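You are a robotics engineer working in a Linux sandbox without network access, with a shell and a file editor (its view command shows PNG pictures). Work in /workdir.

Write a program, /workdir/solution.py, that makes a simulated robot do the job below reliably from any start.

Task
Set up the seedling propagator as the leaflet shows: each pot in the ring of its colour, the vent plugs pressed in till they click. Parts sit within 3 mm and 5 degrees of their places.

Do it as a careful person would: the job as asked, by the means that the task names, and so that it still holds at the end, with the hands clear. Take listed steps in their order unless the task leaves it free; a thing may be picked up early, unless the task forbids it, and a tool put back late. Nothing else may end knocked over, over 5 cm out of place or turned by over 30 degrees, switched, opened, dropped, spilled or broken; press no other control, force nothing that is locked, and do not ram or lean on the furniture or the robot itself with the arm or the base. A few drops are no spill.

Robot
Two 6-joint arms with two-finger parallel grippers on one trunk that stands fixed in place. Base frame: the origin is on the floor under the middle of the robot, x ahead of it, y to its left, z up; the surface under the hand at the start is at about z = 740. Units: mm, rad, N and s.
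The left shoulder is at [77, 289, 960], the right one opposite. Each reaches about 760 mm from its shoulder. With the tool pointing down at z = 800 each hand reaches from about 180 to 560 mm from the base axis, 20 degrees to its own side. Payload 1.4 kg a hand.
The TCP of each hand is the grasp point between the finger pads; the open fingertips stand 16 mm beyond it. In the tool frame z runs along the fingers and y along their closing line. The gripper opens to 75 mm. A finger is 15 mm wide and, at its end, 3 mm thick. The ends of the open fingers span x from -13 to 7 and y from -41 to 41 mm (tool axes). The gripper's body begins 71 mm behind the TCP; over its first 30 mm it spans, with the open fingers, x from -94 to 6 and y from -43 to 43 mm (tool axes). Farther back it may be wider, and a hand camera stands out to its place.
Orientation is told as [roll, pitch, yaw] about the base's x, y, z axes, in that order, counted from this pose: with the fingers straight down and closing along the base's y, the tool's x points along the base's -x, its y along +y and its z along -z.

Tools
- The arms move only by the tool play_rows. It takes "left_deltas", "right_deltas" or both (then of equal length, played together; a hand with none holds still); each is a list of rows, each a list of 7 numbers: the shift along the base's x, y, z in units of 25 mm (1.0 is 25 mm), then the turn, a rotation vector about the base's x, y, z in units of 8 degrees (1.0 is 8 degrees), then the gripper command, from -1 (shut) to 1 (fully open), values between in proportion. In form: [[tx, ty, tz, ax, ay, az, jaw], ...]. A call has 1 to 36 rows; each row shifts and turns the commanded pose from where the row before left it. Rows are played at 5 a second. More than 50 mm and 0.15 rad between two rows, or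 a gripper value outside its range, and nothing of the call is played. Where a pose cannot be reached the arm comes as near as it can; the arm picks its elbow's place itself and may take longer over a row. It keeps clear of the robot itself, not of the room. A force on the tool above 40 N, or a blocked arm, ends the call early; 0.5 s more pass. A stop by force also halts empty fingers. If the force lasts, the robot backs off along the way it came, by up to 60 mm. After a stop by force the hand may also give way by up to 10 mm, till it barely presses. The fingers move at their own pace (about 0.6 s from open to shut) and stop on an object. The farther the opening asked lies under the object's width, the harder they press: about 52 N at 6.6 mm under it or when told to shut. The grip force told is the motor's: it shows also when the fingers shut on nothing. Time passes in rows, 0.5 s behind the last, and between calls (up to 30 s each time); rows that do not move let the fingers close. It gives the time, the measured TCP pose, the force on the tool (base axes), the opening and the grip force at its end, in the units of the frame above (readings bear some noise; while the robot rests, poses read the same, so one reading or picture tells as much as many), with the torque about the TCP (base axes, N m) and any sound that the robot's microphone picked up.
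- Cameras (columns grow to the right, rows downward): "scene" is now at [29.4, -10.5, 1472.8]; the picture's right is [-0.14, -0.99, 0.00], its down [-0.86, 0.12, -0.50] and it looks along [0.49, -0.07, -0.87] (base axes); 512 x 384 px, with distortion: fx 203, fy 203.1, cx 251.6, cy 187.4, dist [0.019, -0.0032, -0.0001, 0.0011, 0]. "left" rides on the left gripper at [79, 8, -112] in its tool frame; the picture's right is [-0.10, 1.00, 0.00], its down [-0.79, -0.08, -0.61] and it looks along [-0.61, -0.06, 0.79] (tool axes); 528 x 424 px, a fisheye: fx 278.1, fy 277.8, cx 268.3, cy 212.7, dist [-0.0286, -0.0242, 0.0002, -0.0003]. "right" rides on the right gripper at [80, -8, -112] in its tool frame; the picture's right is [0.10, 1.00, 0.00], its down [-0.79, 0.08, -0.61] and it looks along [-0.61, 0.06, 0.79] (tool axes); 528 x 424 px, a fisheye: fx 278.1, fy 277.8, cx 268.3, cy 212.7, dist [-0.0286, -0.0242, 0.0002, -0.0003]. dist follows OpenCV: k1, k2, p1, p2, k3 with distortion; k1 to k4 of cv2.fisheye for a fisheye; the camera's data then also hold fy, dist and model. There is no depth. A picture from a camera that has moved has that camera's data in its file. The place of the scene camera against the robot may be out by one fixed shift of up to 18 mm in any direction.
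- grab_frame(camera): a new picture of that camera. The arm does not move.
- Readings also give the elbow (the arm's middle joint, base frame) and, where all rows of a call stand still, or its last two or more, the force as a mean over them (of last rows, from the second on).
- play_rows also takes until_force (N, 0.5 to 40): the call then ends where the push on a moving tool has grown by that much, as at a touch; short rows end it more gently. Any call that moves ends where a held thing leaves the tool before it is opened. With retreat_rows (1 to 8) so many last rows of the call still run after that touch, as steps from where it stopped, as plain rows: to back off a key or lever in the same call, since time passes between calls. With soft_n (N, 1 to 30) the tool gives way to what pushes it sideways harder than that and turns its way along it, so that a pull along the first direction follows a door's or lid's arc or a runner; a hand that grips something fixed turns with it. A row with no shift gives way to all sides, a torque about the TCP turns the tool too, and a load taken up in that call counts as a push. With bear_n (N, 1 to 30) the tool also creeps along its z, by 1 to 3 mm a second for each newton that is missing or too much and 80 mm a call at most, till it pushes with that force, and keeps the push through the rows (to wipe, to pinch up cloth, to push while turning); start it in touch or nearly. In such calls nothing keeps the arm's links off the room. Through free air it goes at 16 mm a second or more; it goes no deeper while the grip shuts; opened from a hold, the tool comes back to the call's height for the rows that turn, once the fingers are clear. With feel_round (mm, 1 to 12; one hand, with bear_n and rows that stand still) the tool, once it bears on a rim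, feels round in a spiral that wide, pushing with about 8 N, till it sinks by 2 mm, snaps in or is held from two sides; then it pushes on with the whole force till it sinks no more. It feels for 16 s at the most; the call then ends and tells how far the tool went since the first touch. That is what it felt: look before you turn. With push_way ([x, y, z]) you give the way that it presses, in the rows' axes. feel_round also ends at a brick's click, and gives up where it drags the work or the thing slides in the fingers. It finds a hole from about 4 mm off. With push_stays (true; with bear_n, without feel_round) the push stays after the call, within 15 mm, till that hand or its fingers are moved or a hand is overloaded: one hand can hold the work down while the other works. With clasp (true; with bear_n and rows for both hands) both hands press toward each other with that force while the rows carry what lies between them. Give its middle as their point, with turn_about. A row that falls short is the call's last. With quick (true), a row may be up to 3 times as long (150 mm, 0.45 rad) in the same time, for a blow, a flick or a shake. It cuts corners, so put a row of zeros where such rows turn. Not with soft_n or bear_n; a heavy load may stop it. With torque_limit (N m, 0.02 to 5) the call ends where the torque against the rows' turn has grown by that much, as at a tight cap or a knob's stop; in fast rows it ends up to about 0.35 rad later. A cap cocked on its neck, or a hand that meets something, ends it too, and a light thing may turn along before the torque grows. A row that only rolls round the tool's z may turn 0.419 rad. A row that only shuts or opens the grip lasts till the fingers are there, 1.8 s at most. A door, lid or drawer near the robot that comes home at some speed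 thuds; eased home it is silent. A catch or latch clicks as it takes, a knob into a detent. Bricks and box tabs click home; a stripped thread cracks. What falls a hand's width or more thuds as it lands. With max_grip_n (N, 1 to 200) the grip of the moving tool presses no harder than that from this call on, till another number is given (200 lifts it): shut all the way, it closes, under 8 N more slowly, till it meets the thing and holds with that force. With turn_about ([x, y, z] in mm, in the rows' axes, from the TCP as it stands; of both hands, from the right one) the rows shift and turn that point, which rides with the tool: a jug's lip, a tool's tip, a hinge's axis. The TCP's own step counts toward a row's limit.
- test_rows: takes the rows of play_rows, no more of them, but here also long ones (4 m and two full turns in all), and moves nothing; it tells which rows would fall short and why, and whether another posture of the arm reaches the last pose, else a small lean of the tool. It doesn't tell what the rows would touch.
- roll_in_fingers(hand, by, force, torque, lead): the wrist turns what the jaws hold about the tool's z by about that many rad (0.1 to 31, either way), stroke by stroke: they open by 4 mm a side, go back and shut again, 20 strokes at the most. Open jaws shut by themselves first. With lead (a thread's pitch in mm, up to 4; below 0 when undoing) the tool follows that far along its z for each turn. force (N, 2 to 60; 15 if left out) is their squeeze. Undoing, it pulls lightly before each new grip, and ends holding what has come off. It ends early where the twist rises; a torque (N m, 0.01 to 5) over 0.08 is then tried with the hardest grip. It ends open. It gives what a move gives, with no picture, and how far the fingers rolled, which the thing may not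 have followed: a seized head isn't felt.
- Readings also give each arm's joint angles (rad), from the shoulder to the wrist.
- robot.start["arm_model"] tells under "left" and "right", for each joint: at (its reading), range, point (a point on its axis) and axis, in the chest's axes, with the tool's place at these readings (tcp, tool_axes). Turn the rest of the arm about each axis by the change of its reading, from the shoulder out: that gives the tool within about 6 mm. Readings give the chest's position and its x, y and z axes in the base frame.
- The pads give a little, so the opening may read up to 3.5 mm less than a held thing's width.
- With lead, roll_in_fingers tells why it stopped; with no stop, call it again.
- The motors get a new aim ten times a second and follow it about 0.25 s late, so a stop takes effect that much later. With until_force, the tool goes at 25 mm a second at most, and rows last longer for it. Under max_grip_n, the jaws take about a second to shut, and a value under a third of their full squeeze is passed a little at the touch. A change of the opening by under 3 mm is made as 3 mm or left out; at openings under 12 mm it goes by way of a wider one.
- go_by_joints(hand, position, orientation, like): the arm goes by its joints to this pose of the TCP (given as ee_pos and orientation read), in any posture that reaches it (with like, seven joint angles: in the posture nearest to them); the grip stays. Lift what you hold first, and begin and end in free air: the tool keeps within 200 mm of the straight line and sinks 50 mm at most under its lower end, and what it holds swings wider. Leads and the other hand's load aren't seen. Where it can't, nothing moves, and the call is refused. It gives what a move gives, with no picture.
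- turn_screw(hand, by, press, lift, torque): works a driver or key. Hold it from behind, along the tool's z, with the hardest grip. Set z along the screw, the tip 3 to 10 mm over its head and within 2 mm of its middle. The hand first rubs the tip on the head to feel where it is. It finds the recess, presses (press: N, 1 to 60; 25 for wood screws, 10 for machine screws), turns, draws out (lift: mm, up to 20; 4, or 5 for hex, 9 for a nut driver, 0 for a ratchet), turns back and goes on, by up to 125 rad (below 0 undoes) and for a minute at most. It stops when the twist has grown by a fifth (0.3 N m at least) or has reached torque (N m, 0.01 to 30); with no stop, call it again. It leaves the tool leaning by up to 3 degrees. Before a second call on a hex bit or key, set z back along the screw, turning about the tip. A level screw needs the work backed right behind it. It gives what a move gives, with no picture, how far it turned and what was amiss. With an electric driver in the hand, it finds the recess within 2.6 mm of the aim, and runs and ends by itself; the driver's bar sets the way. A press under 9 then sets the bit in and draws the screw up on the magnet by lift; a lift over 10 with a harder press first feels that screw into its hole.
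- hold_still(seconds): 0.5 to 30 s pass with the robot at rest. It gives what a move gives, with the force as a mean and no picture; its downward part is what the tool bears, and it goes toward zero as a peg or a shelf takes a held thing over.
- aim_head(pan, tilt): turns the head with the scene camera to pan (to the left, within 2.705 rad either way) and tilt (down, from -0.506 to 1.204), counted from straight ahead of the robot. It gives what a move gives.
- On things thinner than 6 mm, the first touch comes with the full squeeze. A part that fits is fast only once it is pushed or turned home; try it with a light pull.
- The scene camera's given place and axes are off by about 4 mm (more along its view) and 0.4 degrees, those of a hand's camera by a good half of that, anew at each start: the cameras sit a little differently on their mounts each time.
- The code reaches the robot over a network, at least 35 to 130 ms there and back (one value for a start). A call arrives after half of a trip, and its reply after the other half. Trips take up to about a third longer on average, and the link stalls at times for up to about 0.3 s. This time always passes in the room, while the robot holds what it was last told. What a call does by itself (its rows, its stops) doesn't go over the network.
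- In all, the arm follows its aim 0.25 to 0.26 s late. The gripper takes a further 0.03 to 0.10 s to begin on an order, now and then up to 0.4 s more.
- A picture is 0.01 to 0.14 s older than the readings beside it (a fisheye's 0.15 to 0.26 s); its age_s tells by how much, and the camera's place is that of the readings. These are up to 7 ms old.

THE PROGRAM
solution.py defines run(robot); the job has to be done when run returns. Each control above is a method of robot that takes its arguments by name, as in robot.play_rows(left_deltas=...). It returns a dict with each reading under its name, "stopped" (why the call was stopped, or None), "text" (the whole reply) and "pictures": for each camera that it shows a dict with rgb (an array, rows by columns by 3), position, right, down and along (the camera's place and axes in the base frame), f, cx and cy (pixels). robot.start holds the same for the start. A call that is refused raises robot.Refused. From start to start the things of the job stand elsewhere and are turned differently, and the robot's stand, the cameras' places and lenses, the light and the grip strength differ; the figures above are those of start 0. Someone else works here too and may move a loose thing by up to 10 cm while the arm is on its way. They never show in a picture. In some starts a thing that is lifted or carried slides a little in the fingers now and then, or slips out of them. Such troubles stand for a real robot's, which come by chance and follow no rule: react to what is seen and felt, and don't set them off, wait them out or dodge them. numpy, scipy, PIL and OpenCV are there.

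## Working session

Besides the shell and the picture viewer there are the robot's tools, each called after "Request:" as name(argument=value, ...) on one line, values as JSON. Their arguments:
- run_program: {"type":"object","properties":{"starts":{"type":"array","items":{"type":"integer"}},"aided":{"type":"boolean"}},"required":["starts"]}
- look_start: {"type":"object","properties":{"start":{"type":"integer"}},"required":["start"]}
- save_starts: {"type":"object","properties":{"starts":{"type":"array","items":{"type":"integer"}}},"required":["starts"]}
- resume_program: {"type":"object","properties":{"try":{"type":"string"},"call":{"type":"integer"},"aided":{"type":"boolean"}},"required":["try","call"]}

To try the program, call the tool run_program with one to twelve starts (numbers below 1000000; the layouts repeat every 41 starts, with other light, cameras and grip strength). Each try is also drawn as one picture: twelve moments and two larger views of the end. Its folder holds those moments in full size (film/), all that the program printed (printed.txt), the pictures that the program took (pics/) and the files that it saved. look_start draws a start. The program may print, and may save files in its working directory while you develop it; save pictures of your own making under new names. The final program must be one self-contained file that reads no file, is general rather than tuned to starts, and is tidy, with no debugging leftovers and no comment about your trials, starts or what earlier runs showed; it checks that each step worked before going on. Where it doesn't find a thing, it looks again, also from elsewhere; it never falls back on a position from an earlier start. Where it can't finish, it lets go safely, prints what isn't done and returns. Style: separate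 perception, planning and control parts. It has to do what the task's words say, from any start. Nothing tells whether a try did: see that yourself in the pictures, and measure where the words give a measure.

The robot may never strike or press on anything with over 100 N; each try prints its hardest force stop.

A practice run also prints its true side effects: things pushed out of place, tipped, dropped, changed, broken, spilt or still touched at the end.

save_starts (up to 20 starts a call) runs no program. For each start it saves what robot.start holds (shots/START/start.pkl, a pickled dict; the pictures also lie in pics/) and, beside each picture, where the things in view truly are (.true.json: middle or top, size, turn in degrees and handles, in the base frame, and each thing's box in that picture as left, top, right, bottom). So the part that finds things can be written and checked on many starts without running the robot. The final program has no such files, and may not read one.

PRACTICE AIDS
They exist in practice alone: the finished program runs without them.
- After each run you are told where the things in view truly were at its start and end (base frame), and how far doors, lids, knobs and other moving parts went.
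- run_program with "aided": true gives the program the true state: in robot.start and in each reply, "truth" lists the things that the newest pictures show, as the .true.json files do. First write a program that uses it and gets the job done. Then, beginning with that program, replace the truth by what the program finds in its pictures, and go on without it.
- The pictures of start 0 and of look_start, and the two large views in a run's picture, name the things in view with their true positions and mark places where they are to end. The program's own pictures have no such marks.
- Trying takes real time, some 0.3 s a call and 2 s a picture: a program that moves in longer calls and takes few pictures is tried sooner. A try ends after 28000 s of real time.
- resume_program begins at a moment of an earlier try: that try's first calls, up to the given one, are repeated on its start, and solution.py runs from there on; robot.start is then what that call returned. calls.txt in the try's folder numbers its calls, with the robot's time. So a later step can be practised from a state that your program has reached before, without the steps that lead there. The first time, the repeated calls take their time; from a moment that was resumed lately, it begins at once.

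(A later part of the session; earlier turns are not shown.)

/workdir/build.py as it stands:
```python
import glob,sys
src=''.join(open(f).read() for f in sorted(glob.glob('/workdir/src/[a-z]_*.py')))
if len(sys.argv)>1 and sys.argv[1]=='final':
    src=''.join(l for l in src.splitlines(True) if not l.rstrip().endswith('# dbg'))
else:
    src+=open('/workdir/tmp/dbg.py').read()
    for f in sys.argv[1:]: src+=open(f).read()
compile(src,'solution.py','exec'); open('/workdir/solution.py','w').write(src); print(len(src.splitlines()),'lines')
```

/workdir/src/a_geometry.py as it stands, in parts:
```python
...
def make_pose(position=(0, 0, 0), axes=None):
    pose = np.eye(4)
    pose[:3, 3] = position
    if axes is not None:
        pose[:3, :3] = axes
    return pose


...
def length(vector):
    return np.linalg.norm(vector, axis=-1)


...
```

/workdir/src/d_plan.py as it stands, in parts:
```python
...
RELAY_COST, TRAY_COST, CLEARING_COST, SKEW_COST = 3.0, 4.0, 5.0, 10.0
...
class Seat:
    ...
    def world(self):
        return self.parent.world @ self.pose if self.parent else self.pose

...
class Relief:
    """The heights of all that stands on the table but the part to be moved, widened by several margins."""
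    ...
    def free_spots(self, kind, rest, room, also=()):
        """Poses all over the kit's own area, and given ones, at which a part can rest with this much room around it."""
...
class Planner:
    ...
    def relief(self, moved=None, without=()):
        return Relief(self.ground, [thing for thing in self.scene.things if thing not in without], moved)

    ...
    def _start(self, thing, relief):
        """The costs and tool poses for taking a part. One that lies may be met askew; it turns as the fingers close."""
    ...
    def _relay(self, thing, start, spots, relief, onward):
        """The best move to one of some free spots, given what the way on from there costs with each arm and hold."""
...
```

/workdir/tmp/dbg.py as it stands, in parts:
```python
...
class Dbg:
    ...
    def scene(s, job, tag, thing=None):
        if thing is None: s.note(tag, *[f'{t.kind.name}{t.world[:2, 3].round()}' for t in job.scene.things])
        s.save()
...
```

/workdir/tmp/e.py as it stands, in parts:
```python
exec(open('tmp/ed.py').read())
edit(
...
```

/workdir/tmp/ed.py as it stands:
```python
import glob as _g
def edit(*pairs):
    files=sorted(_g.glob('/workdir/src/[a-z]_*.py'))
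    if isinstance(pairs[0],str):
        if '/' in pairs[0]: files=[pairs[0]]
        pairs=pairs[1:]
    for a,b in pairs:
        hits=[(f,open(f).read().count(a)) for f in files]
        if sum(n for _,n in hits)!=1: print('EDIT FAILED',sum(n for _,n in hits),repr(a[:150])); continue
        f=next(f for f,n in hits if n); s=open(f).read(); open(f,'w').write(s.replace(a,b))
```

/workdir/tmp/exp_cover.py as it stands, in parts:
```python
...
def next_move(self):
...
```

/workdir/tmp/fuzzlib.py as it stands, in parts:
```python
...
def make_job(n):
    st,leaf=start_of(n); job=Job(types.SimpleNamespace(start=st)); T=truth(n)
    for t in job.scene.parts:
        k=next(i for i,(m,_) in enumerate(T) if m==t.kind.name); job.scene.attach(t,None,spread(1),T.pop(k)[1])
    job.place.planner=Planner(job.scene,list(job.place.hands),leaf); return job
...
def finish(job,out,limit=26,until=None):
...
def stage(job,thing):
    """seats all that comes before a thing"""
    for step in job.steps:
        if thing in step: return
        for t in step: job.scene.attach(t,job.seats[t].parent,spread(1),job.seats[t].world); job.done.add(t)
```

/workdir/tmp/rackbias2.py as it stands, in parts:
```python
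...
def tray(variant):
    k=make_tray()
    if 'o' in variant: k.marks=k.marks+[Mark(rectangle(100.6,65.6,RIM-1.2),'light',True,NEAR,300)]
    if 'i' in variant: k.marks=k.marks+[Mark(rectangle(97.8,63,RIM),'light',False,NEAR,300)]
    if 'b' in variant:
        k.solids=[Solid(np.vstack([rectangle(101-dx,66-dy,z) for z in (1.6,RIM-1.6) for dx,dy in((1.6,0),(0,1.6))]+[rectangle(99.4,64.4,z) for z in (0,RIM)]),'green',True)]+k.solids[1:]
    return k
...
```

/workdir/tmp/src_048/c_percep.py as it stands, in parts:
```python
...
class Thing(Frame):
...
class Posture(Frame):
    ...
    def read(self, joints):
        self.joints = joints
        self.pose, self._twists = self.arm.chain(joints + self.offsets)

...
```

```bash
cd /workdir && grep -n "MOVE\|DONE\|MISHAP\|SEARCH\|relocated" runs/055_start339/dbg.txt | cut -c1-200; sed -n 325,350p runs/055_start339/dbg.txt | cut -c1-250
```

```text
13:  65.6 MOVE rack right w 7 tilt 15 cost 0.12 from [ 521. -301.  740.] to [357. -50. 744.] skew 0 cpu 61
52: 162.9 SEARCH rack
54: 182.5 DONE rack
55: 182.5 MOVE plug left w 28 tilt -10 cost 4.77 from [219.  75. 740.] to [264.  15. 740.] skew 0 cpu 73
61: 193.0 MISHAP the plug is not where it was
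62: 193.0 SEARCH plug
66: 215.7 relocated plug [240.6 -11.6 740. ]
67: 215.7 MOVE tube left w 22 tilt -5 cost 2.2 from [230. 227. 740.] to [356. -50. 744.] skew 0 cpu 77
92: 284.4 DONE tube
93: 284.4 MOVE float right w 12 tilt 10 cost 0.01 from [273. 115. 740.] to [357. -52. 748.] skew 0 cpu 82
122: 353.3 SEARCH float
127: 377.5 DONE float
128: 377.5 MOVE white pot right w 42 tilt 15 cost 0.13 from [ 324. -307.  740.] to [391.   1. 744.] skew 0 cpu 91
161: 452.8 DONE white pot
162: 452.8 MOVE yellow pot right w 42 tilt -5 cost 1.09 from [ 230. -156.  740.] to [338.   9. 744.] skew 0 cpu 97
191: 506.9 SEARCH yellow pot
193: 526.6 MOVE blue pot right w 42 tilt 0 cost 0.71 from [ 238. -247.  740.] to [ 322. -102.  744.] skew 0 cpu 105
223: 589.2 DONE yellow pot
224: 589.2 DONE blue pot
225: 589.2 MOVE orange pot right w 42 tilt 15 cost 0.34 from [498.  -9. 740.] to [ 376. -109.  744.] skew 0 cpu 111
254: 653.8 DONE orange pot
255: 653.8 SEARCH rack
257: 664.7 MOVE dome left w 13 tilt 10 cost 0.05 from [413. 203. 740.] to [356. -50. 766.] skew 0 cpu 118
290: 736.5 DONE dome
291: 736.5 MOVE dome right w 13 tilt 10 cost 3.41 from [356. -51. 766.] to [ 511. -142.  740.] skew 0 cpu 132
307: 793.0 MOVE dome right w 13 tilt 10 cost 0.04 from [ 512. -143.  740.] to [357. -50. 766.] skew 0 cpu 137
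319: 817.4 MISHAP the tray is not where it was
330: 844.8 SEARCH tray
332: 861.1 MOVE plug right w 28 tilt -5 cost 4.41 from [241. -13. 740.] to [259.  74. 740.] skew 0 cpu 148
349: 914.0 MOVE dome right w 13 tilt 10 cost 0.17 from [ 366. -251.  739.] to [356. -50. 766.] skew 0 cpu 154
384: 985.5 DONE dome
385: 985.5 MOVE plug right w 28 tilt 0 cost 0.51 from [259.  75. 740.] to [ 349. -104.  838.] skew 0 cpu 163
420:1067.7 DONE plug
421:1067.7 MOVE plug left w 28 tilt -10 cost 1.43 from [227. 300. 740.] to [365.   4. 838.] skew 0 cpu 172
446:1137.2 DONE plug
447:1137.2 SEARCH dome
 839.1    lower -4 [-0.4 -0.9 -1.4][-0.1  0.2  0.1] [-1.9 -0.5  3. ]
 839.1   #120 m5 dome 467/0.52 e[ 2.5 -0.2 -0.7]y-0.3t0.1/0 tray 3/0.00 e[ 2.9  0.4 -0. ]y0.7t0.0/0
 839.1    refit 467/0.52/t0 467/0.52/t0 False
 844.8   #121 m3 dome 494/0.54 e[ 2.3 -0.4 -0.2]y-0.2t0.3/0 tray 13/0.38 e[ 2.2  0.4 -0. ]y0.6t0.0/0
 844.8 released [0.8 1.1 0.2][-0.3 -0.1  0.2] fault 2.16
 844.8 SEARCH tray
 861.1   #122 m3 tray 308/0.67 e[ 1.6  0.8 -0. ]y0.5t0.0/0
 861.1 MOVE plug right w 28 tilt -5 cost 4.41 from [241. -13. 740.] to [259.  74. 740.] skew 0 cpu 148
 880.7   #123 m4 plug 34/0.98 e[1.3 0.8 0. ]t0.0/0
 885.4   #124 m2 plug 108/1.00 e[1.  0.9 0. ]t0.0/0
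 888.7   #125 m2 plug 119/1.00 e[1.  0.8 0. ]t0.0/0
 888.7 grasp miss [-0.5 -0.   0.1][-0.2  0.2  0. ]
 890.8 closed 26.5 28
 890.8   #126 m1 plug 98/1.00 e[1.2 0.5 0.3]t0.3/0
 893.1   #127 m1 plug 99/1.00 e[1.3 0.3 0.4]t0.4/1
 900.8   #128 m1 plug 99/1.00 e[ 0.7  0.  -0. ]t0.1/1
 904.3    lower 7.04 [-0.8 -0.3 -8.6][-0.   0.1  0. ] [ 1.1  0.7 -0.2]
 905.5    lower 3.54 [ 0.4 -0.1 -3.4][-0.2  0.2  0. ] [ 0.5  0.6 -1.3]
 906.8    lower 0.04 [-1.4 -1.4 -2.9][-0.6  0.4  0. ] [0.4 1.  0.1]
 908.0    lower -3.46 [ 0.3 -1.7 -0.4][-0.5  0.1  0. ] [ 1.2 -1.   1.4]
 909.3    lower -4 [-0.8 -1.  -0.3][-0.5  0.2  0. ] [2.3 2.4 3.2]
 909.3   #129 m6 plug 99/1.00 e[0.9 0.4 0.1]t0.5/1
 914.0   #130 m3 plug 104/1.00 e[1.  0.6 0.4]t0.1/0
 914.0 released [-0.  -0.6 -0.4][ 0.1 -0.   0. ] fault 0.7
 914.0 MOVE dome right w 13 tilt 10 cost 0.17 from [ 366. -251.  739.] to [356. -50. 766.] skew 0 cpu 154
 925.1   #131 m2 dome 487/0.54 e[ 1.8 -0.  -0.8]y-0.1t0.4/0 tray 17/0.26 e[ 1.6  0.8 -0. ]y0.5t0.0/0
```

```bash
cd /workdir && sed -n 150,352p src/d_plan.py
```

```text
@functools.lru_cache(maxsize=None)
def holds_of(kind, rest):
    """All grips of a resting part at all tilts at which the hand is clear of the pieces that it does not pinch."""
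    pairs = []
    for grip, tilt in itertools.product(rest.grips, TILTS):
        points = carry(grip.tool(tilt), hand_points(grip.opening(APPROACH_GAP)))
        pinched, above = np.r_[grip.place, grip.top - 0.5], points[points[:, 2] > grip.top + 6]
        gaps = (solid.distance(above if solid.distance(pinched) < 0 else points).min() for solid in kind.bulk)
        if kind.is_round or min(gaps) > 2:
            pairs.append((grip, inverse(rest.pose) @ grip.tool(tilt)))
    return Holds(kind, pairs)


class Reach:
    """Tells what poses of the tool cost one arm."""

    def __init__(self, eye):
        self.eye, self.shunned = eye, []

    def strain(self, tools, fine):
        """Little where the arm is at ease, the camera looks down at the work and nothing has gone wrong before."""
        eye = self.eye
        joints, raised = eye.joints_for(tools), eye.joints_for(make_pose(HOVER * UP) @ tools)
        margin = np.minimum(eye.arm.margin(joints), eye.arm.margin(raised) + 0.08)
        camera = tools[..., :3, :3] @ eye.camera.pose[:3, 3]
        slant, ahead = np.arccos(unit(camera)[..., 2]) / DEG, tools[..., 0, 3] + camera[..., 0] - DECK_FRONT
        cost = 2.5 * ramp(margin, 0.4, 0.05) ** 2 + 8 * ramp(margin, 0.14, 0.02)
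        cost += 0.15 * (joints[..., 4] - np.pi / 2) ** 2 + 0.04 * joints[..., 5] ** 2
        cost += (1.0 if fine else 0.3) * ((slant - 45) / 21) ** 2 * (1 + ramp(slant, 60, 85))
        cost += 3 * ramp(ahead, 25, -10) + 6 * fine * ramp(slant, 22, 12)
        cost += 1.5 * ramp(carry(tools, HEEL)[..., 2], TABLE + 20, TABLE)
        for other in self.shunned:
            apart = (tools - other)[..., :3, :] / [0.5, 0.5, 0.5, 90]
            cost += 2 * np.exp(-(apart ** 2).sum((-2, -1)))
        return np.where((margin > 0.02) & (ahead > -10), cost, np.inf)

    def strains(self, holds, poses, fine, steepest=0.55):
        """For poses of a part and holds on it: the tool's poses for each of the part's turns, and their strain.

        The fingers' closing line should be level, and may be no steeper than given.
        """
        tools = (poses[..., None, :, :] @ holds.kind.turns)[..., None, :, :, :] @ holds.tools[:, None]
        slopes = np.abs(tools[..., 2, 1])
        able, costs = (slopes < steepest) & (tools[..., 2, 2] < -0.42), np.full(slopes.shape, np.inf)
        costs[able] = self.strain(tools[able], fine) + 5 * slopes[able]
        return tools, costs + holds.costs[:, None]

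    def least_strains(self, holds, poses, fine):
        """The strain for each of many poses of a part and each hold, at the best of the part's turns."""
        return np.concatenate([self.strains(holds, some, fine, 0.25)[1].min(-1)
                               for some in np.array_split(poses, len(poses) // 30 + 1)])

    def best_tools(self, holds, pose, relief, gap, fine, leeway=0.0, way=UP):
        """For each hold on a part at one pose: the cost and the tool's pose at the best of the part's turns."""
        tools, costs = self.strains(holds, pose, fine)
        for grip, tool, cost in zip(holds.grips, tools, costs):
            able, points = np.isfinite(cost), hand_points(grip.width, grip.opening(gap))
            cost[able] += relief.crowding(make_pose(leeway * UP) @ tool[able], points, way)
        return costs.min(1), tools[np.arange(len(costs)), costs.argmin(1)]


class Move:
    """A plan to carry a part to a seat: by which arm and grip, and with which tool poses at its start and end."""

    def __init__(self, cost, thing, eye, grip, start, end, seat):
        self.cost, self.thing, self.eye, self.grip, self.seat = cost, thing, eye, grip, seat
        self.start, self.hold, self.end, self.way = start, inverse(thing.world) @ start, end, way_off(thing)
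        self.skew = np.arcsin(min(abs(self.hold[2, 1]), 0.8))
        self.opening = grip.opening(APPROACH_GAP + grip.extra_gap(self.skew))


def cheapest(moves):
    return min(moves, key=lambda move: move.cost)


class Planner:
    """Chooses arms, grips, free spots, viewpoints and paths for the scene as it is known now."""

    def __init__(self, scene, eyes, leaflets):
        self.scene, self.eyes, self.ground = scene, eyes, Ground(scene.things, leaflets)
        self.reaches = {eye: Reach(eye) for eye in eyes}

    def relief(self, moved=None, without=()):
        return Relief(self.ground, [thing for thing in self.scene.things if thing not in without], moved)

    def shun(self, eye, tool):
        self.reaches[eye].shunned.append(tool)

    # Moves

    def _ends(self, thing, pose, relief, gap=APPROACH_GAP, fine=False, way=UP):
        """The costs and tool poses at one end of a part's move, for each arm and hold."""
        holds = holds_of(thing.kind, thing.rest)
        found = [reach.best_tools(holds, pose, relief, gap, fine, way=way) for reach in self.reaches.values()]
        return np.array([costs for costs, _ in found]), np.array([tools for _, tools in found])

    def _start(self, thing, relief):
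        """The costs and tool poses for taking a part. One that lies may be met askew; it turns as the fingers close."""
        grip, way = thing.rest.grips[0], way_off(thing)
        costs, tools = self._ends(thing, thing.world, relief, way=way)
        pivot = make_pose(carry(thing.world @ inverse(thing.rest.pose), [*grip.place, 0]))
        for skew in (skew for skew in SKEWS if thing.rest.lies and grip.opening(12 + grip.extra_gap(skew)) < WIDEST):
            pose = pivot @ make_pose(axes=about_z(skew)) @ inverse(pivot) @ thing.world
            other_costs, other_tools = self._ends(thing, pose, relief, APPROACH_GAP + grip.extra_gap(skew), way=way)
            better = other_costs + SKEW_COST * abs(skew) < costs
            costs[better], tools[better] = other_costs[better] + SKEW_COST * abs(skew), other_tools[better]
        return costs, tools

    def _strains(self, thing, poses, fine):
        holds = holds_of(thing.kind, thing.rest)
        return np.stack([reach.least_strains(holds, poses, fine) for reach in self.reaches.values()], 1)

    def _move(self, thing, start, end, later, seat):
        """The move with the arm and hold that suit both its ends best; later is the cost of what must follow it."""
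        costs = start[0] + end[0] + later
        arm, k = np.unravel_index(np.argmin(costs), costs.shape)
        grip = holds_of(thing.kind, thing.rest).grips[k]
        return Move(costs[arm, k], thing, self.eyes[arm], grip, start[1][arm, k], end[1][arm, k], seat)

    def _relay(self, thing, start, spots, relief, onward):
        """The best move to one of some free spots, given what the way on from there costs with each arm and hold."""
        strains = self._strains(thing, spots, False)
        tolls = RELAY_COST + 0.002 * length(spots[:, :3, 3] - thing.world[:3, 3])
        bounds = (start[0] + strains).min((1, 2)) + (strains + onward).min((1, 2)) + tolls
        best = self._move(thing, start, start, np.inf, Seat(None, thing.world))
        for tried, k in enumerate(np.argsort(bounds)[:300]):
            if bounds[k] + 0.2 + 0.03 * tried >= best.cost:
                break
            end = self._ends(thing, spots[k], relief)
            later = (end[0] + onward).min() + tolls[k]
            best = cheapest([best, self._move(thing, start, end, later, Seat(None, spots[k]))])
        return best

    def _toward(self, thing, seat, relief):
        """The move straight to a seat, or to a free spot from which the part is taken anew."""
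        start = self._start(thing, relief)
        if thing.rest is not thing.kind.rests[0]:
            best = self._righting(thing, start, relief, 30)
            return best if np.isfinite(best.cost) else self._righting(thing, start, relief, 16)
        end = self._ends(thing, seat.world, relief, RELEASE_GAP, True)
        best = self._move(thing, start, end, 0, seat)
        for room, worth_it in ((30, start[0].min() + end[0].min() + RELAY_COST), (16, 1000)):
            if best.cost > worth_it:
                spots = relief.free_spots(thing.kind, thing.rest, room)
                best = cheapest([best, self._relay(thing, start, spots, relief, end[0])])
        return best

    def _righting(self, thing, start, relief, room):
        """The move that turns a fallen part a quarter turn toward upright, or first lays it where that is easier."""
        kind, rest = thing.kind, thing.rest
        spots = relief.free_spots(kind, kind.rests[1 if rest.is_upturned else 0], room)
        best = self._relay(thing, start, spots, relief, 0)
        if best.cost > start[0].min() + 2 * RELAY_COST and len(spots):
            easiest = spots[np.unique(self._strains(thing, spots, False).argmin(0))]
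            onward = np.min([self._ends(thing, spot, relief)[0] for spot in easiest], 0) + RELAY_COST
            best = cheapest([best, self._relay(thing, start, relief.free_spots(kind, rest, room), relief, onward)])
        return best

    def _clearing(self, bare, others, limit):
        """A move of one of the other parts out of the way of a bare move, which ignores them; None if it is no gain."""
        points = hand_points(bare.opening)
        footprint = carry(bare.seat.world, bare.thing.rest.sole(8))
        needed = np.vstack([carry(bare.start, points), carry(bare.end, points), footprint])

        def room(other, poses):
            low = needed[needed[:, 2] < max(other.world[2, 3], TABLE) + other.kind.height + 3, :2]
            sole = other.rest.sole(0) @ np.swapaxes(poses[..., :2, :3], -1, -2) + poses[..., None, :2, 3]
            return KDTree(low).query(sole)[0].min(-1)

        blockers, moves = [other for other in others if room(other, other.world) < 20], []
        for other in blockers if bare.cost + CLEARING_COST * len(blockers) < limit else []:
            relief = self.relief(other)
            spots = relief.free_spots(other.kind, other.rest, 20)
            moves.append(self._relay(other, self._start(other, relief), spots[room(other, spots) > 30], relief, 0))
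        return cheapest(moves) if any(np.isfinite(move.cost) for move in moves) else None

    def move(self, thing, seat):
        """The next move on a part's way to its seat, or of a small part that hinders it or, if need be, of the dome."""
        best = self._toward(thing, seat, self.relief(thing))
        others = [other for other in self.scene.things if other is not thing]
        small = [other for other in others if other.kind.is_round and not other.parent]
        dome = [other for other in others if other.kind.name == "dome"]
        for cleared, bearable in ((small, 3 * CLEARING_COST), (small + dome, np.inf)):
            if cleared and best.cost >= bearable:
                bare = self._toward(thing, seat, self.relief(thing, cleared))
                if move := self._clearing(bare, cleared, best.cost):
                    return move
        return best

    def before_covering(self, dome, seat, things):
        """A move of one of some parts that would be hard to take with the dome on its seat, or None."""
        for thing in things:
            covered = Relief(self.ground, [*self.scene.things, Thing(dome.kind, pose=seat.world)], thing)
            start = self._start(thing, self.relief(thing))
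            if self._start(thing, covered)[0].min() > start[0].min() + 2 * CLEARING_COST:
                move = self._relay(thing, start, covered.free_spots(thing.kind, thing.rest, 30), covered, 0)
                if np.isfinite(move.cost):
                    return move
        return None

    def first_of(self, seats):
        """The next move for several parts whose order is free: that of the part which would lose most by waiting."""
```

```bash
cd /workdir && sed -n 535,760p src/e_control.py
```

```text
                    hand.move = None
                    hand.lower(thing, lambda: raised(np.zeros(6), below.miss(thing)[2]), -4)
                    hand.set_jaw(min(hand.opening + 14, WIDEST))
            for _ in range(3):
                with contextlib.suppress(Mishap, self.robot.Refused):
                    hand.park()


class Job:
    """The steps of the leaflet, each of them checked before the next begins."""

    def __init__(self, robot):
        tray, rack, dome, tube, gauge = map(Thing, (make_tray(), make_rack(), make_dome(), make_tube(), make_float()))
        pots = {colour: Thing(make_pot(colour)) for colour in RINGS}
        plugs = [Thing(kind) for kind in [make_plug()] * len(VENTS)]
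        self.tray, self.dome, self.plugs = tray, dome, plugs
        self.steps = [[rack], [tube], [gauge], list(pots.values()), [dome], plugs]
        self.seats = seats = {}
        seats[rack] = Seat(tray, make_pose(TRAY_FLOOR * UP), 3.0, [(LEDGE - TRAY_FLOOR, 1.3), (3.5, 0.6)])
        seats[tube] = Seat(rack, np.eye(4), 4.5, [(PLATE, 0.6)], seats[rack])
        seats[gauge] = Seat(tube, make_pose(TUBE_FLOOR * UP), 4.5, [(40, 0.6)], seats[tube])
        for colour, pot in pots.items():
            seats[pot] = Seat(rack, make_pose([*RINGS[colour], 0]), 5.0, [(PLATE, 1.0)], seats[rack], True)
        seats[dome] = Seat(tray, make_pose(LEDGE * UP), 4.8, [(48, 2.5), (RIM - LEDGE, 0.8)])
        for plug, x in zip(plugs, VENTS):
            seats[plug] = Seat(dome, make_pose([x, 0, ROOF - STUB]), 4.5, [(STUB, 0.6)])
        plain = [tray, rack, dome, pots["yellow"], pots["blue"], pots["orange"], gauge, *plugs]
        self.place = Workplace(robot, [*plain, pots["white"], tube])
        self.scene, self.done, self.snapped = self.place.scene, set(), set()
        self.attempts, self.searches = collections.Counter(), collections.Counter()
        self.tray_is_placed, self.latest = False, None

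    @property
    def to_do(self):
        return [thing for step in self.steps for thing in step if thing not in self.done]

    def run(self):
        for _ in range(MAX_ROUNDS):
            try:
                if not self.place.planner:
                    self.place.begin()
                self.place.empty_hands()
                self.clear_doubts()
                self.check_seats()
                if self.doubts():
                    continue
                if not self.to_do:
                    return
                self.carry_out(self.next_move())
            except (Mishap, self.place.robot.Refused, np.linalg.LinAlgError) as mishap:
                print(f"Trying again: {mishap}.")
                if self.place.aim:
                    self.place.planner.shun(*self.place.aim)
                DBG.note("MISHAP", str(mishap))  # dbg
        raise Unfinished("too much went wrong")

    def doubts(self):
        """The parts that a picture has missed, but for those under the dome and those often missed wrongly."""
        covered = [thing for step in self.steps[:4] for thing in step] if self.dome in self.done else []
        return [thing for thing in self.scene.parts
                if thing in self.scene.doubted and thing not in covered and self.searches[thing] < 3]

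    def clear_doubts(self):
        while self.doubts():
            thing = self.doubts()[0]
            seat, was_done, place = self.seats.get(thing), thing in self.done, thing.middle
            DBG.note("SEARCH", thing.kind.name); DBG.focus = [thing]  # dbg
            self.searches[thing] += 1
            if self.place.search(thing, seat):
                self.scene.doubted.discard(thing)
                if length(thing.middle - place) < 6 and thing not in self.scene.fallen:
                    self.scene.faint.add(thing)
                if was_done and (thing.parent is not seat.parent or thing is self.latest and not self.sits(thing)):
                    self.done.discard(thing)
            elif was_done:
                self.scene.doubted.discard(thing)
            else:
                self.scene.give_up(thing)
                self.place.survey()

    def sits(self, thing):
        seat = self.seats[thing]
        fits = seat.fault(thing) < seat.tolerance * (0.9 + 0.1 * self.attempts[thing])
        return thing.parent is seat.parent and (thing in self.snapped if thing.kind.snaps else fits)

    def check_seats(self):
        """Ticks off the parts that are seen on their seats. After the last of several, their base is looked over."""
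        for step in self.steps:
            for thing in (thing for thing in step if thing not in self.done and self.sits(thing)):
                seat, self.latest = self.seats[thing], thing
                self.scene.attach(thing, seat.parent, thing.spread(0.6, 0.1, 0.1, 0.4), seat.settled(thing))
                self.done.add(thing)
                DBG.note("DONE", thing.kind.name)  # dbg
                if len(step) > 1 and self.done.issuperset(step):
                    self.scene.doubted.add(seat.parent)
                    self.searches.clear()

    def next_move(self):
        planner = self.place.planner
        if not self.tray_is_placed:
            places = {self.tray: np.eye(4)}
            for thing in self.to_do:
                places[thing] = places[self.seats[thing].parent] @ self.seats[thing].pose
            move = planner.tray_move(self.tray, {thing: places[thing] for thing in self.to_do})
            if move and self.attempts[self.tray] < 3:
                return move
            self.tray_is_placed = True
        step = next(step for step in self.steps if self.to_do[0] in step)
        things = [thing for thing in step if thing not in self.done]
        if things == [self.dome]:
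            if move := planner.before_covering(self.dome, self.seats[self.dome], self.to_do[1:]):
                return move
        if things == self.plugs:
            self.seats.update(zip(things, planner.pair_off(things, [self.seats[thing] for thing in things])))
        return planner.first_of({thing: self.seats[thing] for thing in things})

    def carry_out(self, move):
        thing, hand = move.thing, self.place.hands[move.eye]
        if not np.isfinite(move.cost):
            raise Unfinished(f"there is no way to bring the {thing.kind.name} to its place")
        if self.attempts[thing] >= MAX_ATTEMPTS:
            raise Unfinished(f"the {thing.kind.name} could not be fitted")
        DBG.move(thing, move)  # dbg
        self.attempts[thing] += 1
        self.searches[thing] = 0
        self.done.discard(thing)
        self.place.take(move)
        try:
            self.place.put(hand, move.seat)
        finally:
            if hand.clicked and thing.kind.snaps:
                self.snapped.add(thing)
        self.tray_is_placed = True


def run(robot):
    job = Job(robot)
    try:
        job.run()
        print("The propagator is set up.")
    except Exception as reason:
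        DBG.note(traceback.format_exc())  # dbg
        print(f"Stopped: {reason}. Not in place: {', '.join(thing.kind.name for thing in job.to_do)}.")
    job.place.end()
```

```bash
cd /workdir && sed -n 1,135p src/d_plan.py; sed -n 352,385p src/d_plan.py; cat tmp/cases.py | head -60; sed -n 1,60p tmp/fuzzlib.py
```

```text
# ======================================================================================================================
# Planning
# ======================================================================================================================

HOVER, GUIDE_ROOM = 45.0, 33.0
# With the tool above this height the fingertips clear the tallest loose part.
SAFE_HEIGHT = TABLE + 126
APPROACH_GAP, RELEASE_GAP = 18, 10
# The arm is unsteady when its elbow is bent by less than this.
EASY_ELBOW = 0.62
TILTS, SKEWS = np.arange(-50, 61, 5) * DEG, np.array([25, -25, 45, -45]) * DEG
RELAY_COST, TRAY_COST, CLEARING_COST, SKEW_COST = 3.0, 4.0, 5.0, 10.0
ASLANT = np.array([1.0, 0.0, 1.0])
# The corner of the gripper's body that comes near the table when the fingers lean back.
HEEL = np.array([-97, 0, -55])


def way_off(thing):
    """The way to and from a part, for each mm of height: straight up, or aslant if it is near the deck's edge."""
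    return ASLANT if carry(thing.world, thing.kind.vertices)[:, 0].min() < DECK_FRONT + 20 else UP


class Seat:
    """Where a part goes: on which other part (None for the table), how exactly, and through which gates.

    A gate is a height above the seat at which the part enters an opening, with how well it must be lined up there.
    A part with play in its seat can make up for how the other part sits on its own seat, the one below; in a roomy
    seat it has to be centred.
    """

    def __init__(self, parent, pose, tolerance=np.inf, gates=(), below=None, roomy=False):
        self.parent, self.pose, self.tolerance, self.gates, self.below = parent, pose, tolerance, gates, below
        self.roomy, self.hover = roomy, GUIDE_ROOM + (gates[0][0] if gates else 0)

    @property
    def world(self):
        return self.parent.world @ self.pose if self.parent else self.pose

    def miss(self, thing):
        """The step (shift and turn, in the base's axes) from a part to the nearest pose in which it fits the seat."""
        own, seat = thing.world, self.world
        if thing.kind.is_round:
            return np.r_[seat[:3, 3] - own[:3, 3], turn_between(own[:3, 2], seat[:3, 2])]
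        return min((step_between(own, seat @ other) for other in thing.kind.turns), key=lambda step: length(step[3:]))

    def slack(self):
        """The level shift to where the seat would be if the parts below it sat just on their own seats."""
        if not self.below:
            return np.zeros(3)
        ideal = nudged(self.parent.world, self.below.miss(self.parent)) @ self.pose
        return np.clip((ideal - self.world)[:3, 3] * [1, 1, 0] + self.below.slack(), -2, 2)

    def fault(self, thing, weights=1.0):
        """How far the farthest corner of a part is from its place."""
        corners = thing.kind.hull.vertices * ([0.7, 0.7, 0.6] if thing.kind.is_round else 1)
        ways = carry(nudged(thing.world, self.miss(thing)), corners) - carry(thing.world, corners)
        return length(ways * weights).max()

    def has_taken(self, thing):
        """Whether a part that is still held is in far enough to be let go. Its height tells most about that."""
        if thing.kind.is_round:
            return -self.miss(thing)[2] < self.gates[-1][0] / 2 and length(self.miss(thing)[:2]) < 8
        return self.fault(thing, [0.5, 0.5, 1]) < 0.9 * self.tolerance

    def settled(self, thing):
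        """The pose of a part that stands squarely on this seat, at the spot where it is seen."""
        local = inverse(self.world) @ thing.world
        return self.world @ make_pose([*local[:2, 3], 0], about_z(heading(local)))


class Ground:
    """What stands around the kit: the leaflets, and maybe low things beside the kit's own area."""
    CELL, CORNER, SHAPE = 2.0, np.array([-100, -900]), (560, 850)

    def __init__(self, things, leaflets):
        middles, outside = np.array([thing.world[:3, 3] for thing in things]), np.ones(self.SHAPE, np.uint8)
        self.near = max(middles[:, 0].min() + 10, DECK_FRONT + 80)
        corners = list(itertools.product(*np.c_[middles.min(0), middles.max(0)]))
        self.draw(outside, np.vstack([corners, *(carry(thing.world, thing.kind.vertices) for thing in things)]), 0)
        self.unknown = np.float32(TABLE + 22 * (ndimage.distance_transform_edt(outside) * self.CELL > 26))
        places = np.moveaxis(np.indices(self.SHAPE), 0, -1) * self.CELL + self.CORNER
        self.fixed = np.zeros(self.SHAPE, np.float32)
        for leaflet in leaflets:
            behind, aside = np.moveaxis((places - leaflet[:2, 3]) @ leaflet[:2, :2], -1, 0)
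            sheet = TABLE + np.minimum((behind + 18) / np.tan(LEAFLET_LEAN), LEAFLET_HEIGHT)
            self.fixed = np.maximum(self.fixed, np.float32(sheet * (np.abs(aside) < LEAFLET_HALF + 10)))

    @classmethod
    def cells(cls, points):
        return np.clip(np.rint((points[..., :2] - cls.CORNER) / cls.CELL), 0, np.array(cls.SHAPE) - 1).astype(np.int32)

    @classmethod
    def draw(cls, grid, points, value):
        cv2.fillConvexPoly(grid, cv2.convexHull(cls.cells(points)[:, ::-1].copy()), value)


class Relief:
    """The heights of all that stands on the table but the part to be moved, widened by several margins."""
    MARGINS, COSTS = (2, 5, 10, 18), (np.inf, 2.5, 0.6, 0.2)

    def __init__(self, ground, things, moved):
        self.ground, heights = ground, ground.unknown.copy()
        if moved:
            ground.draw(heights, carry(moved.world, moved.rest.sole(45)), TABLE)
        pieces = [carry(thing.world, solid.vertices) for thing in things if moved not in thing.lineage()
                  for solid in thing.kind.bulk]
        for piece in sorted(pieces, key=lambda piece: piece[:, 2].max()):
            ground.draw(heights, piece, piece[:, 2].max())
        disks = (length(np.moveaxis(np.mgrid[-9:10, -9:10], 0, -1)) * ground.CELL <= margin for margin in self.MARGINS)
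        self.layers = np.stack([cv2.dilate(np.maximum(heights, ground.fixed), np.uint8(disk)) for disk in disks], -1)

    def headroom(self, poses, points, way=UP):
        """For each pose and margin, how far the lowest of the points that ride on the pose is above the relief.

        The deck counts for a point that would meet it on the given way up.
        """
        world = points @ np.swapaxes(poses[..., :3, :3], -1, -2) + poses[..., None, :3, 3]
        cells = self.ground.cells(world)
        heights = self.layers[cells[..., 0], cells[..., 1]]
        ahead = world[..., :1] + way[0] * np.maximum(DECK_BOTTOM - 14 - world[..., 2:], 0) - DECK_FRONT
        heights[ahead - 11 < self.MARGINS] = DECK_TOP + 14
        return (world[..., 2:] - heights).min(-2)

    def crowding(self, poses, points, way=UP):
        """What it costs that the points come near the relief, at each pose and on the way up from it."""
        heights = [0] if way is UP else [0, 15, 30, 50]
        room = np.min([self.headroom(make_pose(height * way) @ poses, points, way) for height in heights], 0)
        return np.where(room < 1.0, self.COSTS, 0).sum(-1)

    def free_spots(self, kind, rest, room, also=()):
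        """Poses all over the kit's own area, and given ones, at which a part can rest with this much room around it."""
        places = itertools.product(np.arange(self.ground.near + 60 * rest.lies, 680, 18), range(-520, 400, 18), [TABLE])
        yaws = range(0, 360, 30) if rest.lies else [0] if kind.is_round else range(0, 180, 15)
        """The next move for several parts whose order is free: that of the part which would lose most by waiting."""
        moves = [self.move(thing, seat) for thing, seat in seats.items()]
        others = [thing for thing in self.scene.things if thing not in seats]

        def loss(thing, move):
            placed = [Thing(other.kind, pose=seat.world) for other, seat in seats.items() if other is not thing]
            last = self._toward(thing, seats[thing], Relief(self.ground, others + placed, thing))
            return min(last.cost, 50) - move.cost - (CLEARING_COST if move.thing is not thing else 0)

        return moves[np.argmax([loss(*pair) for pair in zip(seats, moves)])] if len(moves) > 1 else moves[0]

    def pair_off(self, things, seats):
        """The order of two like seats in which they suit two like parts best."""
        return min((seats, seats[::-1]),
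                   key=lambda order: sum(min(self.move(*pair).cost, 50) for pair in zip(things, order)))

    def tray_move(self, tray, places):
        """A move of the empty tray to a spot that the arms reach much better, or None if it is well where it is."""
        relief = self.relief(tray)
        spots = np.concatenate([[tray.world], relief.free_spots(tray.kind, tray.rest, 26)])
        totals = 0.01 * length(spots[:, :3, 3] - spots[0, :3, 3])
        totals[0] += 30 * (way_off(tray) is ASLANT)
        for thing, place in places.items():
            taking = np.minimum(self._start(thing, self.relief(thing))[0], 30)
            seating = np.minimum(self._strains(thing, spots @ place, True), 30)
            totals += np.minimum((taking + seating).min((1, 2)), taking.min() + seating.min((1, 2)) + RELAY_COST + 0.5)
        self.totals = totals  # dbg
        start = self._start(tray, relief)
        best = cheapest(self._move(tray, start, self._ends(tray, spots[k], relief), totals[k] + TRAY_COST,
                                   Seat(None, spots[k])) for k in np.argsort(totals)[:40])
        return best if best.cost < totals[0] else None

    @staticmethod
    def _hold_now(move):
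exec(open('/workdir/tmp/fuzzlib.py').read())
for f in sys.argv[1:]:
  for n,k,pose,j,why in pickle.load(open(f,'rb')):
    if why=='reach': continue
    for late in ([0,1] if why=='dome' else [0]):
        job=make_job(n); parts=job.scene.parts; u=parts[j]; t0=time.time()
        if k==0 or not late: parts[k].pose=pose
        if late: stage(job,u); job.tray_is_placed=True
        if late and k and parts[k] not in job.done: parts[k].pose=pose
        out=[]; ok=finish(job,out,until=lambda job:u in job.done)
        print(n,parts[k].kind.name,u.kind.name,why,'late'*late,'OK' if ok else 'FAIL',round(time.time()-t0),*[o for i,o in enumerate(out) if '>' in o or i==len(out)-1],flush=True)
# planner-only simulation with one loose part shifted by someone
exec(open('/workdir/tmp/dev.py').read())
import types
DBG=types.SimpleNamespace(note=lambda *a:None,move=lambda *a:None)
@functools.lru_cache(None)
def start_of(n):
    st=pickle.load(open(f'/workdir/shots/{n}/start.pkl','rb')); return st,find_leaflets(st['pictures']['scene'])
def make_job(n):
    st,leaf=start_of(n); job=Job(types.SimpleNamespace(start=st)); T=truth(n)
    for t in job.scene.parts:
        k=next(i for i,(m,_) in enumerate(T) if m==t.kind.name); job.scene.attach(t,None,spread(1),T.pop(k)[1])
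    job.place.planner=Planner(job.scene,list(job.place.hands),leaf); return job
def foot(t,pose):
    lo,hi=t.kind.vertices.min(0),t.kind.vertices.max(0)
    return np.float32(carry(pose,circle(hi[0]+2,0,count=16) if t.kind.is_round else rectangle(hi[0]+2,hi[1]+2,0))[:,:2])
def shove(job,t,rng,n):
    P=np.array([p[:2,3] for _,p in truth(n)]); dish=[u['centre'] for u in LAY[n] if 'dish' in u['name']]
    for _ in range(60):
        a=rng.uniform(0,7); pose=shifted(t.world,rng.uniform(45,100)*np.array([np.cos(a),np.sin(a),0]))@make_pose(axes=about_z(rng.uniform(-7,7)*DEG)); F=foot(t,pose)
        if F[:,0].min()<max(P[:,0].min()-50,152) or F[:,0].max()>P[:,0].max()+110 or F[:,1].max()>P[:,1].max()+90 or F[:,1].min()<P[:,1].min()-90: continue
        if job.place.planner.ground.fixed[tuple(Ground.cells(F).T)].max()>TABLE: continue
        if all(cv2.intersectConvexConvex(F,foot(o,o.world))[0]<=0 for o in job.scene.things if o is not t and not o.parent): return pose
def finish(job,out,limit=26,until=None):
    for _ in range(limit):
        job.check_seats()
        if not job.to_do or until and until(job): return True
        m=job.next_move(); t=m.thing
        out.append(f'{t.kind.name[:2]}:{m.eye.arm.side[0]}{m.grip.width}/{round(np.degrees(np.arcsin(-m.hold[2,0])))}({m.cost:.1f})'+('' if m.seat.parent else '>'))
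        if not np.isfinite(m.cost): return False
        job.scene.attach(t,m.seat.parent,spread(1),m.end@inverse(m.hold)); job.attempts[t]+=1; job.done.discard(t); job.tray_is_placed=True
        if m.seat.parent and t.kind.snaps: job.snapped.add(t)
    return False
def stage(job,thing):
    """seats all that comes before a thing"""
    for step in job.steps:
        if thing in step: return
        for t in step: job.scene.attach(t,job.seats[t].parent,spread(1),job.seats[t].world); job.done.add(t)
```

```bash
cd /workdir && sed -n 1,14p runs/055_start339/dbg.txt | cut -c1-300; sed -n 255,310p runs/055_start339/dbg.txt | cut -c1-200; ls runs/055_start339
```

```text
  65.6    sightings 0.94/[353. -50.]t0 0.84/[348. -64.]t0 0.61/[356. -78.]t0
  65.6    sightings 0.99/[ 519. -296.]t0
  65.6    sightings 0.94/[413. 205.]t0
  65.6    sightings 0.76/[ 229. -156.]t0
  65.6    sightings 0.72/[ 237. -249.]t0
  65.6    sightings 0.91/[497.  -9.]t0
  65.6    sightings 0.79/[272. 115.]t0
  65.6    sightings 0.86/[219.  74.]t0 0.85/[226. 300.]t0
  65.6    sightings 0.85/[226. 300.]t0
  65.6    sightings 0.68/[ 322. -306.]t0 0.24/[284. 417.]t0 0.37/[ 656. -248.]t0 0.33/[ 674. -187.]t0
  65.6    sightings 0.63/[229. 230.]t0 0.46/[661. -91.]t0 0.45/[682. -58.]t0 0.28/[292. 437.]t0 0.43/[ 659. -162.]t0 0.23/[ 872. -192.]t0 0.46/[682. -58.]t0
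  65.6 survey tray[357. -50.] rack[ 521. -301.] dome[413. 205.] yellow pot[ 229. -156.] blue pot[ 237. -248.] orange pot[497.  -9.] float[272. 115.] plug[219.  75.] plug[227. 300.] white pot[ 323. -306.] tube[229. 228.]
  65.6 MOVE rack right w 7 tilt 15 cost 0.12 from [ 521. -301.  740.] to [357. -50. 744.] skew 0 cpu 61
 101.8   #13 m15 rack 421/1.00 e[ 2.5  0.3 -0. ]y0.8t0.0/0 tray 0/0.00 e[ 1.3  0.2 -0. ]y-0.0t0.0/0
 653.8 SEARCH rack
 664.7   #92 m2 rack 280/0.75 e[ 1.2  0.3 -0.2]y0.4t0.2/0
 664.7 MOVE dome left w 13 tilt 10 cost 0.05 from [413. 203. 740.] to [356. -50. 766.] skew 0 cpu 118
 679.8   #93 m3 dome 487/0.86 e[1.4 1.5 0. ]y0.4t0.0/0 tray 54/0.94 e[ 1.4  1.3 -0. ]y0.4t0.0/0
 682.1   #94 m1 dome 494/0.86 e[1.5 1.7 0. ]y0.4t0.0/0 tray 44/0.90 e[ 1.4  1.5 -0. ]y0.4t0.0/0
 687.1   #95 m3 dome 497/0.87 e[1.5 2.  0. ]y0.5t0.0/0 tray 36/0.97 e[ 1.5  1.6 -0. ]y0.4t0.0/0
 687.1 grasp miss [ 0.7 -0.2  0.8][-0.3 -0.9  0.2]
 689.1 closed 13.6 13
 689.1   #96 m1 dome 467/0.86 e[ 1.5  2.1 -0. ]y0.5t0.1/0 tray 36/0.99 e[ 1.5  1.7 -0. ]y0.4t0.0/0
 691.4   #97 m1 dome 467/0.85 e[0.7 2.9 0.4]y0.4t0.2/0 tray 34/0.87 e[ 1.6  1.7 -0. ]y0.4t0.0/0
 701.1   #98 m2 dome 466/0.85 e[0.7 0.6 0.3]y-0.2t0.2/0 tray 74/0.59 e[ 1.5  0.6 -0. ]y0.5t0.0/0
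 706.9   #99 m1 dome 466/0.81 e[ 0.8  0.5 -0.3]y-0.2t0.6/1 tray 78/0.81 e[ 1.5  0.7 -0. ]y0.5t0.0/0
 709.5   #100 m1 dome 466/0.81 e[0.6 0.5 0.1]y0.5t0.5/1 tray 73/0.76 e[ 1.5  0.8 -0. ]y0.5t0.0/0
 709.5 align [-0.  -0.7 -5.1][-0.4 -0.4  0.1]
 711.7 entered [ 2.4 -0.3  5.3][-0.7 -0.7 -0.1] [ 1.7 -1.4  0. ]
 713.2    lower 39.16 [  0.3  -0.2 -39.9][-0.2 -0.1 -0.1] [ 1.  -1.2 -1.4]
 714.4    lower 35.66 [  1.   -0.2 -36.3][-0.2 -0.2 -0.1] [ 0.2 -0.2 -0.3]
 715.7    lower 32.16 [  1.   -1.6 -30.6][-0.3 -0.3 -0.2] [ 1.5 -0.3 -0.9]
 717.0    lower 28.66 [  3.2  -1.3 -26.3][-0.4 -0.4  0. ] [-0.4 -0.9 -1.3]
 718.3    lower 25.16 [  2.   -2.6 -21.5][-0.4 -0.4 -0.2] [-0.2 -0.9 -1.3]
 719.5    lower 21.66 [ -0.9   2.6 -23.2][ 0.2  0.3 -0. ] [-0.4  0.6 -0.8]
 720.8    lower 18.16 [ -0.3  -1.4 -17.4][-0.1 -0.1 -0.3] [ 0.4 -1.1 -1.5]
 722.1    lower 14.66 [  1.7  -1.1 -13.4][-0.2 -0.2  0. ] [ 1.  -0.9 -0.6]
 723.4    lower 11.16 [  0.7  -1.3 -13. ][-0.1 -0.1 -0.1] [-0.4 -0.2 -1.3]
 724.6    lower 11.0 [  1.4  -0.8 -12.5][-0.1 -0.1  0. ] [ 0.3 -0.6 -1.1]
 725.9   #101 m12 dome 459/0.77 e[ 1.2  1.2 -0.8]y0.6t0.1/0 tray 63/0.78 e[ 1.5  0.9 -0. ]y0.5t0.0/0
 725.9 align [-0.   0.1 -1.3][ 0.   0.  -0.1]
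 727.9 entered [ 0.8 -0.3  2.8][-0.   0.1 -0. ] [ 1.1 -0.6 -0.4]
 729.2    lower 1.71 [-0.4 -0.4 -3.5][ 0.1  0.2 -0.1] [-0.4 -0.4 -1.2]
 730.4    lower -1.79 [-0.6  1.  -0.5][ 0.2  0.3 -0. ] [ 0.4 -1.  -1.5]
 731.7    lower -3 [-0.3  0.6 -0.3][ 0.4  0.4 -0. ] [ 1.5 -1.8  2.5]
 731.7   #102 m4 dome 408/0.87 e[ 1.7  0.9 -0.7]y0.5t0.8/0 tray 65/0.84 e[ 1.4  0.9 -0. ]y0.5t0.0/0
 731.7 down [ 0.3  0.6 -0.3][0.6 0.5 0. ] fault 2.24 [ 1.5 -1.8  2.5]
 736.5   #103 m3 dome 474/0.90 e[ 1.4  0.6 -0.5]y0.5t0.3/0 tray 64/0.83 e[ 1.5  0.8 -0. ]y0.5t0.0/0
 736.5 released [0.9 0.3 0.5][0.2 0.2 0. ] fault 1.52
 736.5 DONE dome
 736.5 MOVE dome right w 13 tilt 10 cost 3.41 from [356. -51. 766.] to [ 511. -142.  740.] skew 0 cpu 132
 760.9   #104 m3 dome 454/0.88 e[ 2.2  1.1 -0. ]y0.6t0.0/0
 763.3   #105 m1 dome 441/0.86 e[ 2.2  1.  -0.1]y0.6t0.1/0
 765.6   #106 m1 dome 434/0.88 e[ 2.2  1.1 -0.1]y0.6t0.1/0
 765.6 grasp miss [0.1 0.5 1.9][ 0.  -0.3  0.1]
 767.5 closed 13.6 13
 767.5   #107 m1 dome 417/0.87 e[ 2.3  1.  -0.5]y0.6t0.3/0
 770.0   #108 m1 dome 467/0.79 e[ 1.6  0.5 -0.1]y-0.2t0.3/0
 779.9   #109 m2 dome 466/0.87 e[2.6 0.9 0.2]y0.4t0.3/0
 784.6    lower 3.53 [ 0.1  0.6 -1.9][ 0.1 -0.1  0.1] [ 0.2  0.1 -1.1]
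 785.9    lower 0.03 [-0.3 -0.2 -1.4][-0. -0.  0.] [ 0.7  0.8 -0.8]
 787.1    lower -3.47 [-0.4  0.1  0.9][0.  0.1 0. ] [ 1.3  1.  -0.3]
 788.4    lower -4 [-1.  -0.4  0.2][-0.1  0.2  0. ] [2.6 1.3 0.3]
 788.4   #110 m6 dome 466/0.89 e[ 2.3  0.8 -0.3]y-0.0t0.3/0
 793.0   #111 m3 dome 488/0.86 e[ 3.  -0.1  0.1]y-0.1t0.1/0
 793.0 released [-1.1  1.  -0.1][-0.1  0.1  0.1] fault 1.66
 793.0 MOVE dome right w 13 tilt 10 cost 0.04 from [ 512. -143.  740.] to [357. -50. 766.] skew 0 cpu 137
 797.7   #112 m1 dome 486/0.84 e[ 2.8 -0.1  0.1]y-0.1t0.2/0 tray 45/0.98 e[ 2.4  0.8 -0. ]y0.5t0.0/0
 799.7   #113 m1 dome 493/0.86 e[ 2.9 -0.1  0.2]y-0.1t0.2/0 tray 42/1.00 e[ 2.4  0.9 -0. ]y0.5t0.0/0
 802.0   #114 m1 dome 500/0.90 e[ 3.  -0.1  0.1]y-0.1t0.2/0 tray 38/1.00 e[ 2.2  0.9 -0. ]y0.5t0.0/0
calls.txt
dbg.txt
film
film.png
log.pkl
pics
printed.txt
solution.py
```

```bash
cd /workdir && export OMP_NUM_THREADS=1 OPENBLAS_NUM_THREADS=1 && cat > tmp/c339.py <<'EOF'
exec(open('/workdir/tmp/fuzzlib.py').read())
for xy in [(240.6,-11.6),(241,-13),(239,-11),(243,-12)]:
    job=make_job(11); pl=job.place.planner; stage(job,job.dome); job.tray_is_placed=True
    plug=min(job.plugs,key=lambda p:length(p.world[:2,3]-[219,75])); plug.pose=make_pose([*xy,740])
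    seat=job.seats[job.dome]
    covered = Relief(pl.ground, [*pl.scene.things, Thing(job.dome.kind, pose=seat.world)], plug)
    start=pl._start(plug,pl.relief(plug)); cov=pl._start(plug,covered)
    spots=covered.free_spots(plug.kind, plug.rest, 30)
    m=pl._relay(plug,start,spots,covered,0); m2=pl._relay(plug,cov,spots,covered,0)
    print(xy,job.tray.world[:2,3].round(),'open',start[0].min().round(1),'covered',cov[0].min().round(1),'relay',round(m.cost,1),round(m2.cost,1),len(spots))
    out=[]; print(finish(job,out,limit=9),*out)
EOF
timeout 300 python tmp/c339.py
```

```text
(240.6, -11.6) [356. -50.] open 0.5 covered 4.9 relay 4.1 10.1 238
True do:l13/10(0.1) pl:l28/45(9.8)> pl:r28/5(0.1) pl:l28/-10(1.3)
(241, -13) [356. -50.] open 0.5 covered 4.9 relay 4.1 10.1 238
True do:l13/10(0.1) pl:l28/45(9.8)> pl:r28/5(0.1) pl:l28/-10(1.3)
(239, -11) [356. -50.] open 0.6 covered 4.9 relay 4.1 10.1 238
True do:l13/10(0.1) pl:l28/45(9.8)> pl:r28/5(0.1) pl:l28/-10(1.3)
(243, -12) [356. -50.] open 0.2 covered inf relay 3.5 inf 238
True pl:r28/5(3.5)> do:l13/10(0.1) pl:r28/5(0.1) pl:l28/-10(1.3)
```

```bash
cd /workdir && export OMP_NUM_THREADS=1 OPENBLAS_NUM_THREADS=1 && cat > tmp/cov.py <<'EOF'
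exec(open('/workdir/tmp/fuzzlib.py').read())
for n in range(int(sys.argv[1]),41,2):
    job=make_job(n); pl=job.place.planner
    m=job.next_move()
    if m.thing is job.tray: job.tray.pose=m.seat.world
    stage(job,job.dome); job.tray_is_placed=True
    seat=job.seats[job.dome]; o=[]
    for plug in job.plugs:
        covered = Relief(pl.ground, [*pl.scene.things, Thing(job.dome.kind, pose=seat.world)], plug)
        a,b=pl._start(plug,pl.relief(plug))[0].min(),pl._start(plug,covered)[0].min()
        if b>a+0.3: o.append((round(a,1),round(b,1)))
    print(n,*o,end=' | ',flush=True)
EOF
(timeout 400 python tmp/cov.py 0 > tmp/cov0.txt 2>&1 &  timeout 400 python tmp/cov.py 1 > tmp/cov1.txt 2>&1; wait); cat tmp/cov0.txt tmp/cov1.txt
```

```text
0 | 2 | 4 | 6 | 8 | 10 | 12 | 14 | 16 | 18 | 20 | 22 | 24 | 26 | 28 | 30 | 32 | 34 | 36 | 38 | 40 | 1 | 3 | 5 | 7 | 9 | 11 (np.float64(0.7), np.float64(1.3)) | 13 | 15 (np.float64(0.8), np.float64(inf)) | 17 | 19 | 21 | 23 | 25 | 27 | 29 | 31 | 33 | 35 | 37 | 39 | 
```

```bash
cd /workdir && export OMP_NUM_THREADS=1 OPENBLAS_NUM_THREADS=1 && python - <<'EOF'
exec(open('tmp/ed.py').read())
edit(("""            start = self._start(thing, self.relief(thing))
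            if self._start(thing, covered)[0].min() > start[0].min() + 2 * CLEARING_COST:
                move = self._relay(thing, start, covered.free_spots(thing.kind, thing.rest, 30), covered, 0)
                if np.isfinite(move.cost):
                    return move
""","""            start, worth = self._start(thing, self.relief(thing)), self._start(thing, covered)[0].min() + RELAY_COST / 2
            if start[0].min() + RELAY_COST < worth:
                move = self._relay(thing, start, covered.free_spots(thing.kind, thing.rest, 30), covered, 0)
                if move.cost < worth:
                    return move
"""))
EOF
python build.py && (timeout 200 python tmp/c339.py & timeout 200 python tmp/smoke.py 028_start6 30 2 2>&1 | tail -4; wait); cat tmp/fakeall.sh
```

```text
2391 lines
(240.6, -11.6) [356. -50.] open 0.5 covered 4.9 relay 4.1 10.1 238
True pl:r28/5(4.1)> do:l13/10(0.1) pl:r28/5(0.1) pl:l28/-10(1.3)
(241, -13) [356. -50.] open 0.5 covered 4.9 relay 4.1 10.1 238
True pl:r28/5(4.1)> do:l13/10(0.1) pl:r28/5(0.1) pl:l28/-10(1.3)
(239, -11) [356. -50.] open 0.6 covered 4.9 relay 4.1 10.1 238
True pl:r28/5(4.1)> do:l13/10(0.1) pl:r28/5(0.1) pl:l28/-10(1.3)
(243, -12) [356. -50.] open 0.2 covered inf relay 3.5 inf 238
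True pl:r28/5(3.5)> do:l13/10(0.1) pl:r28/5(0.1) pl:l28/-10(1.3)
Trying again: the tray is not where it was.
 119.8    refit 0/0.00/t0 0/0.00/t0 False
 119.8    sightings

export OMP_NUM_THREADS=1 OPENBLAS_NUM_THREADS=1; cd /workdir
python tmp/fake.py $(seq 0 2 28) > tmp/f0.txt 2>&1 &
python tmp/fake.py $(seq 1 2 29) > tmp/f1.txt 2>&1; wait
cat tmp/f0.txt tmp/f1.txt | sort -n | sed -E 's/ [a-z]{2}:[lr][0-9]+\/-?[0-9]+\([012]\.[0-9]\)( |$)/ /g; s/ [a-z]{2}:[lr][0-9]+\/-?[0-9]+\([012]\.[0-9]\)( |$)/ /g; s/ [a-z]{2}:[lr][0-9]+\/-?[0-9]+\([012]\.[0-9]\)( |$)/ /g; s/calls.*cpu//' | cut -c1-400
```

```bash
cd /workdir && bash tmp/fakeall.sh > tmp/fa_056.txt; grep -c sim tmp/fa_056.txt; cut -c1-150 tmp/fa_056.txt | grep -v "^[0-9]* *sim" | head -32
```

```text
30
```

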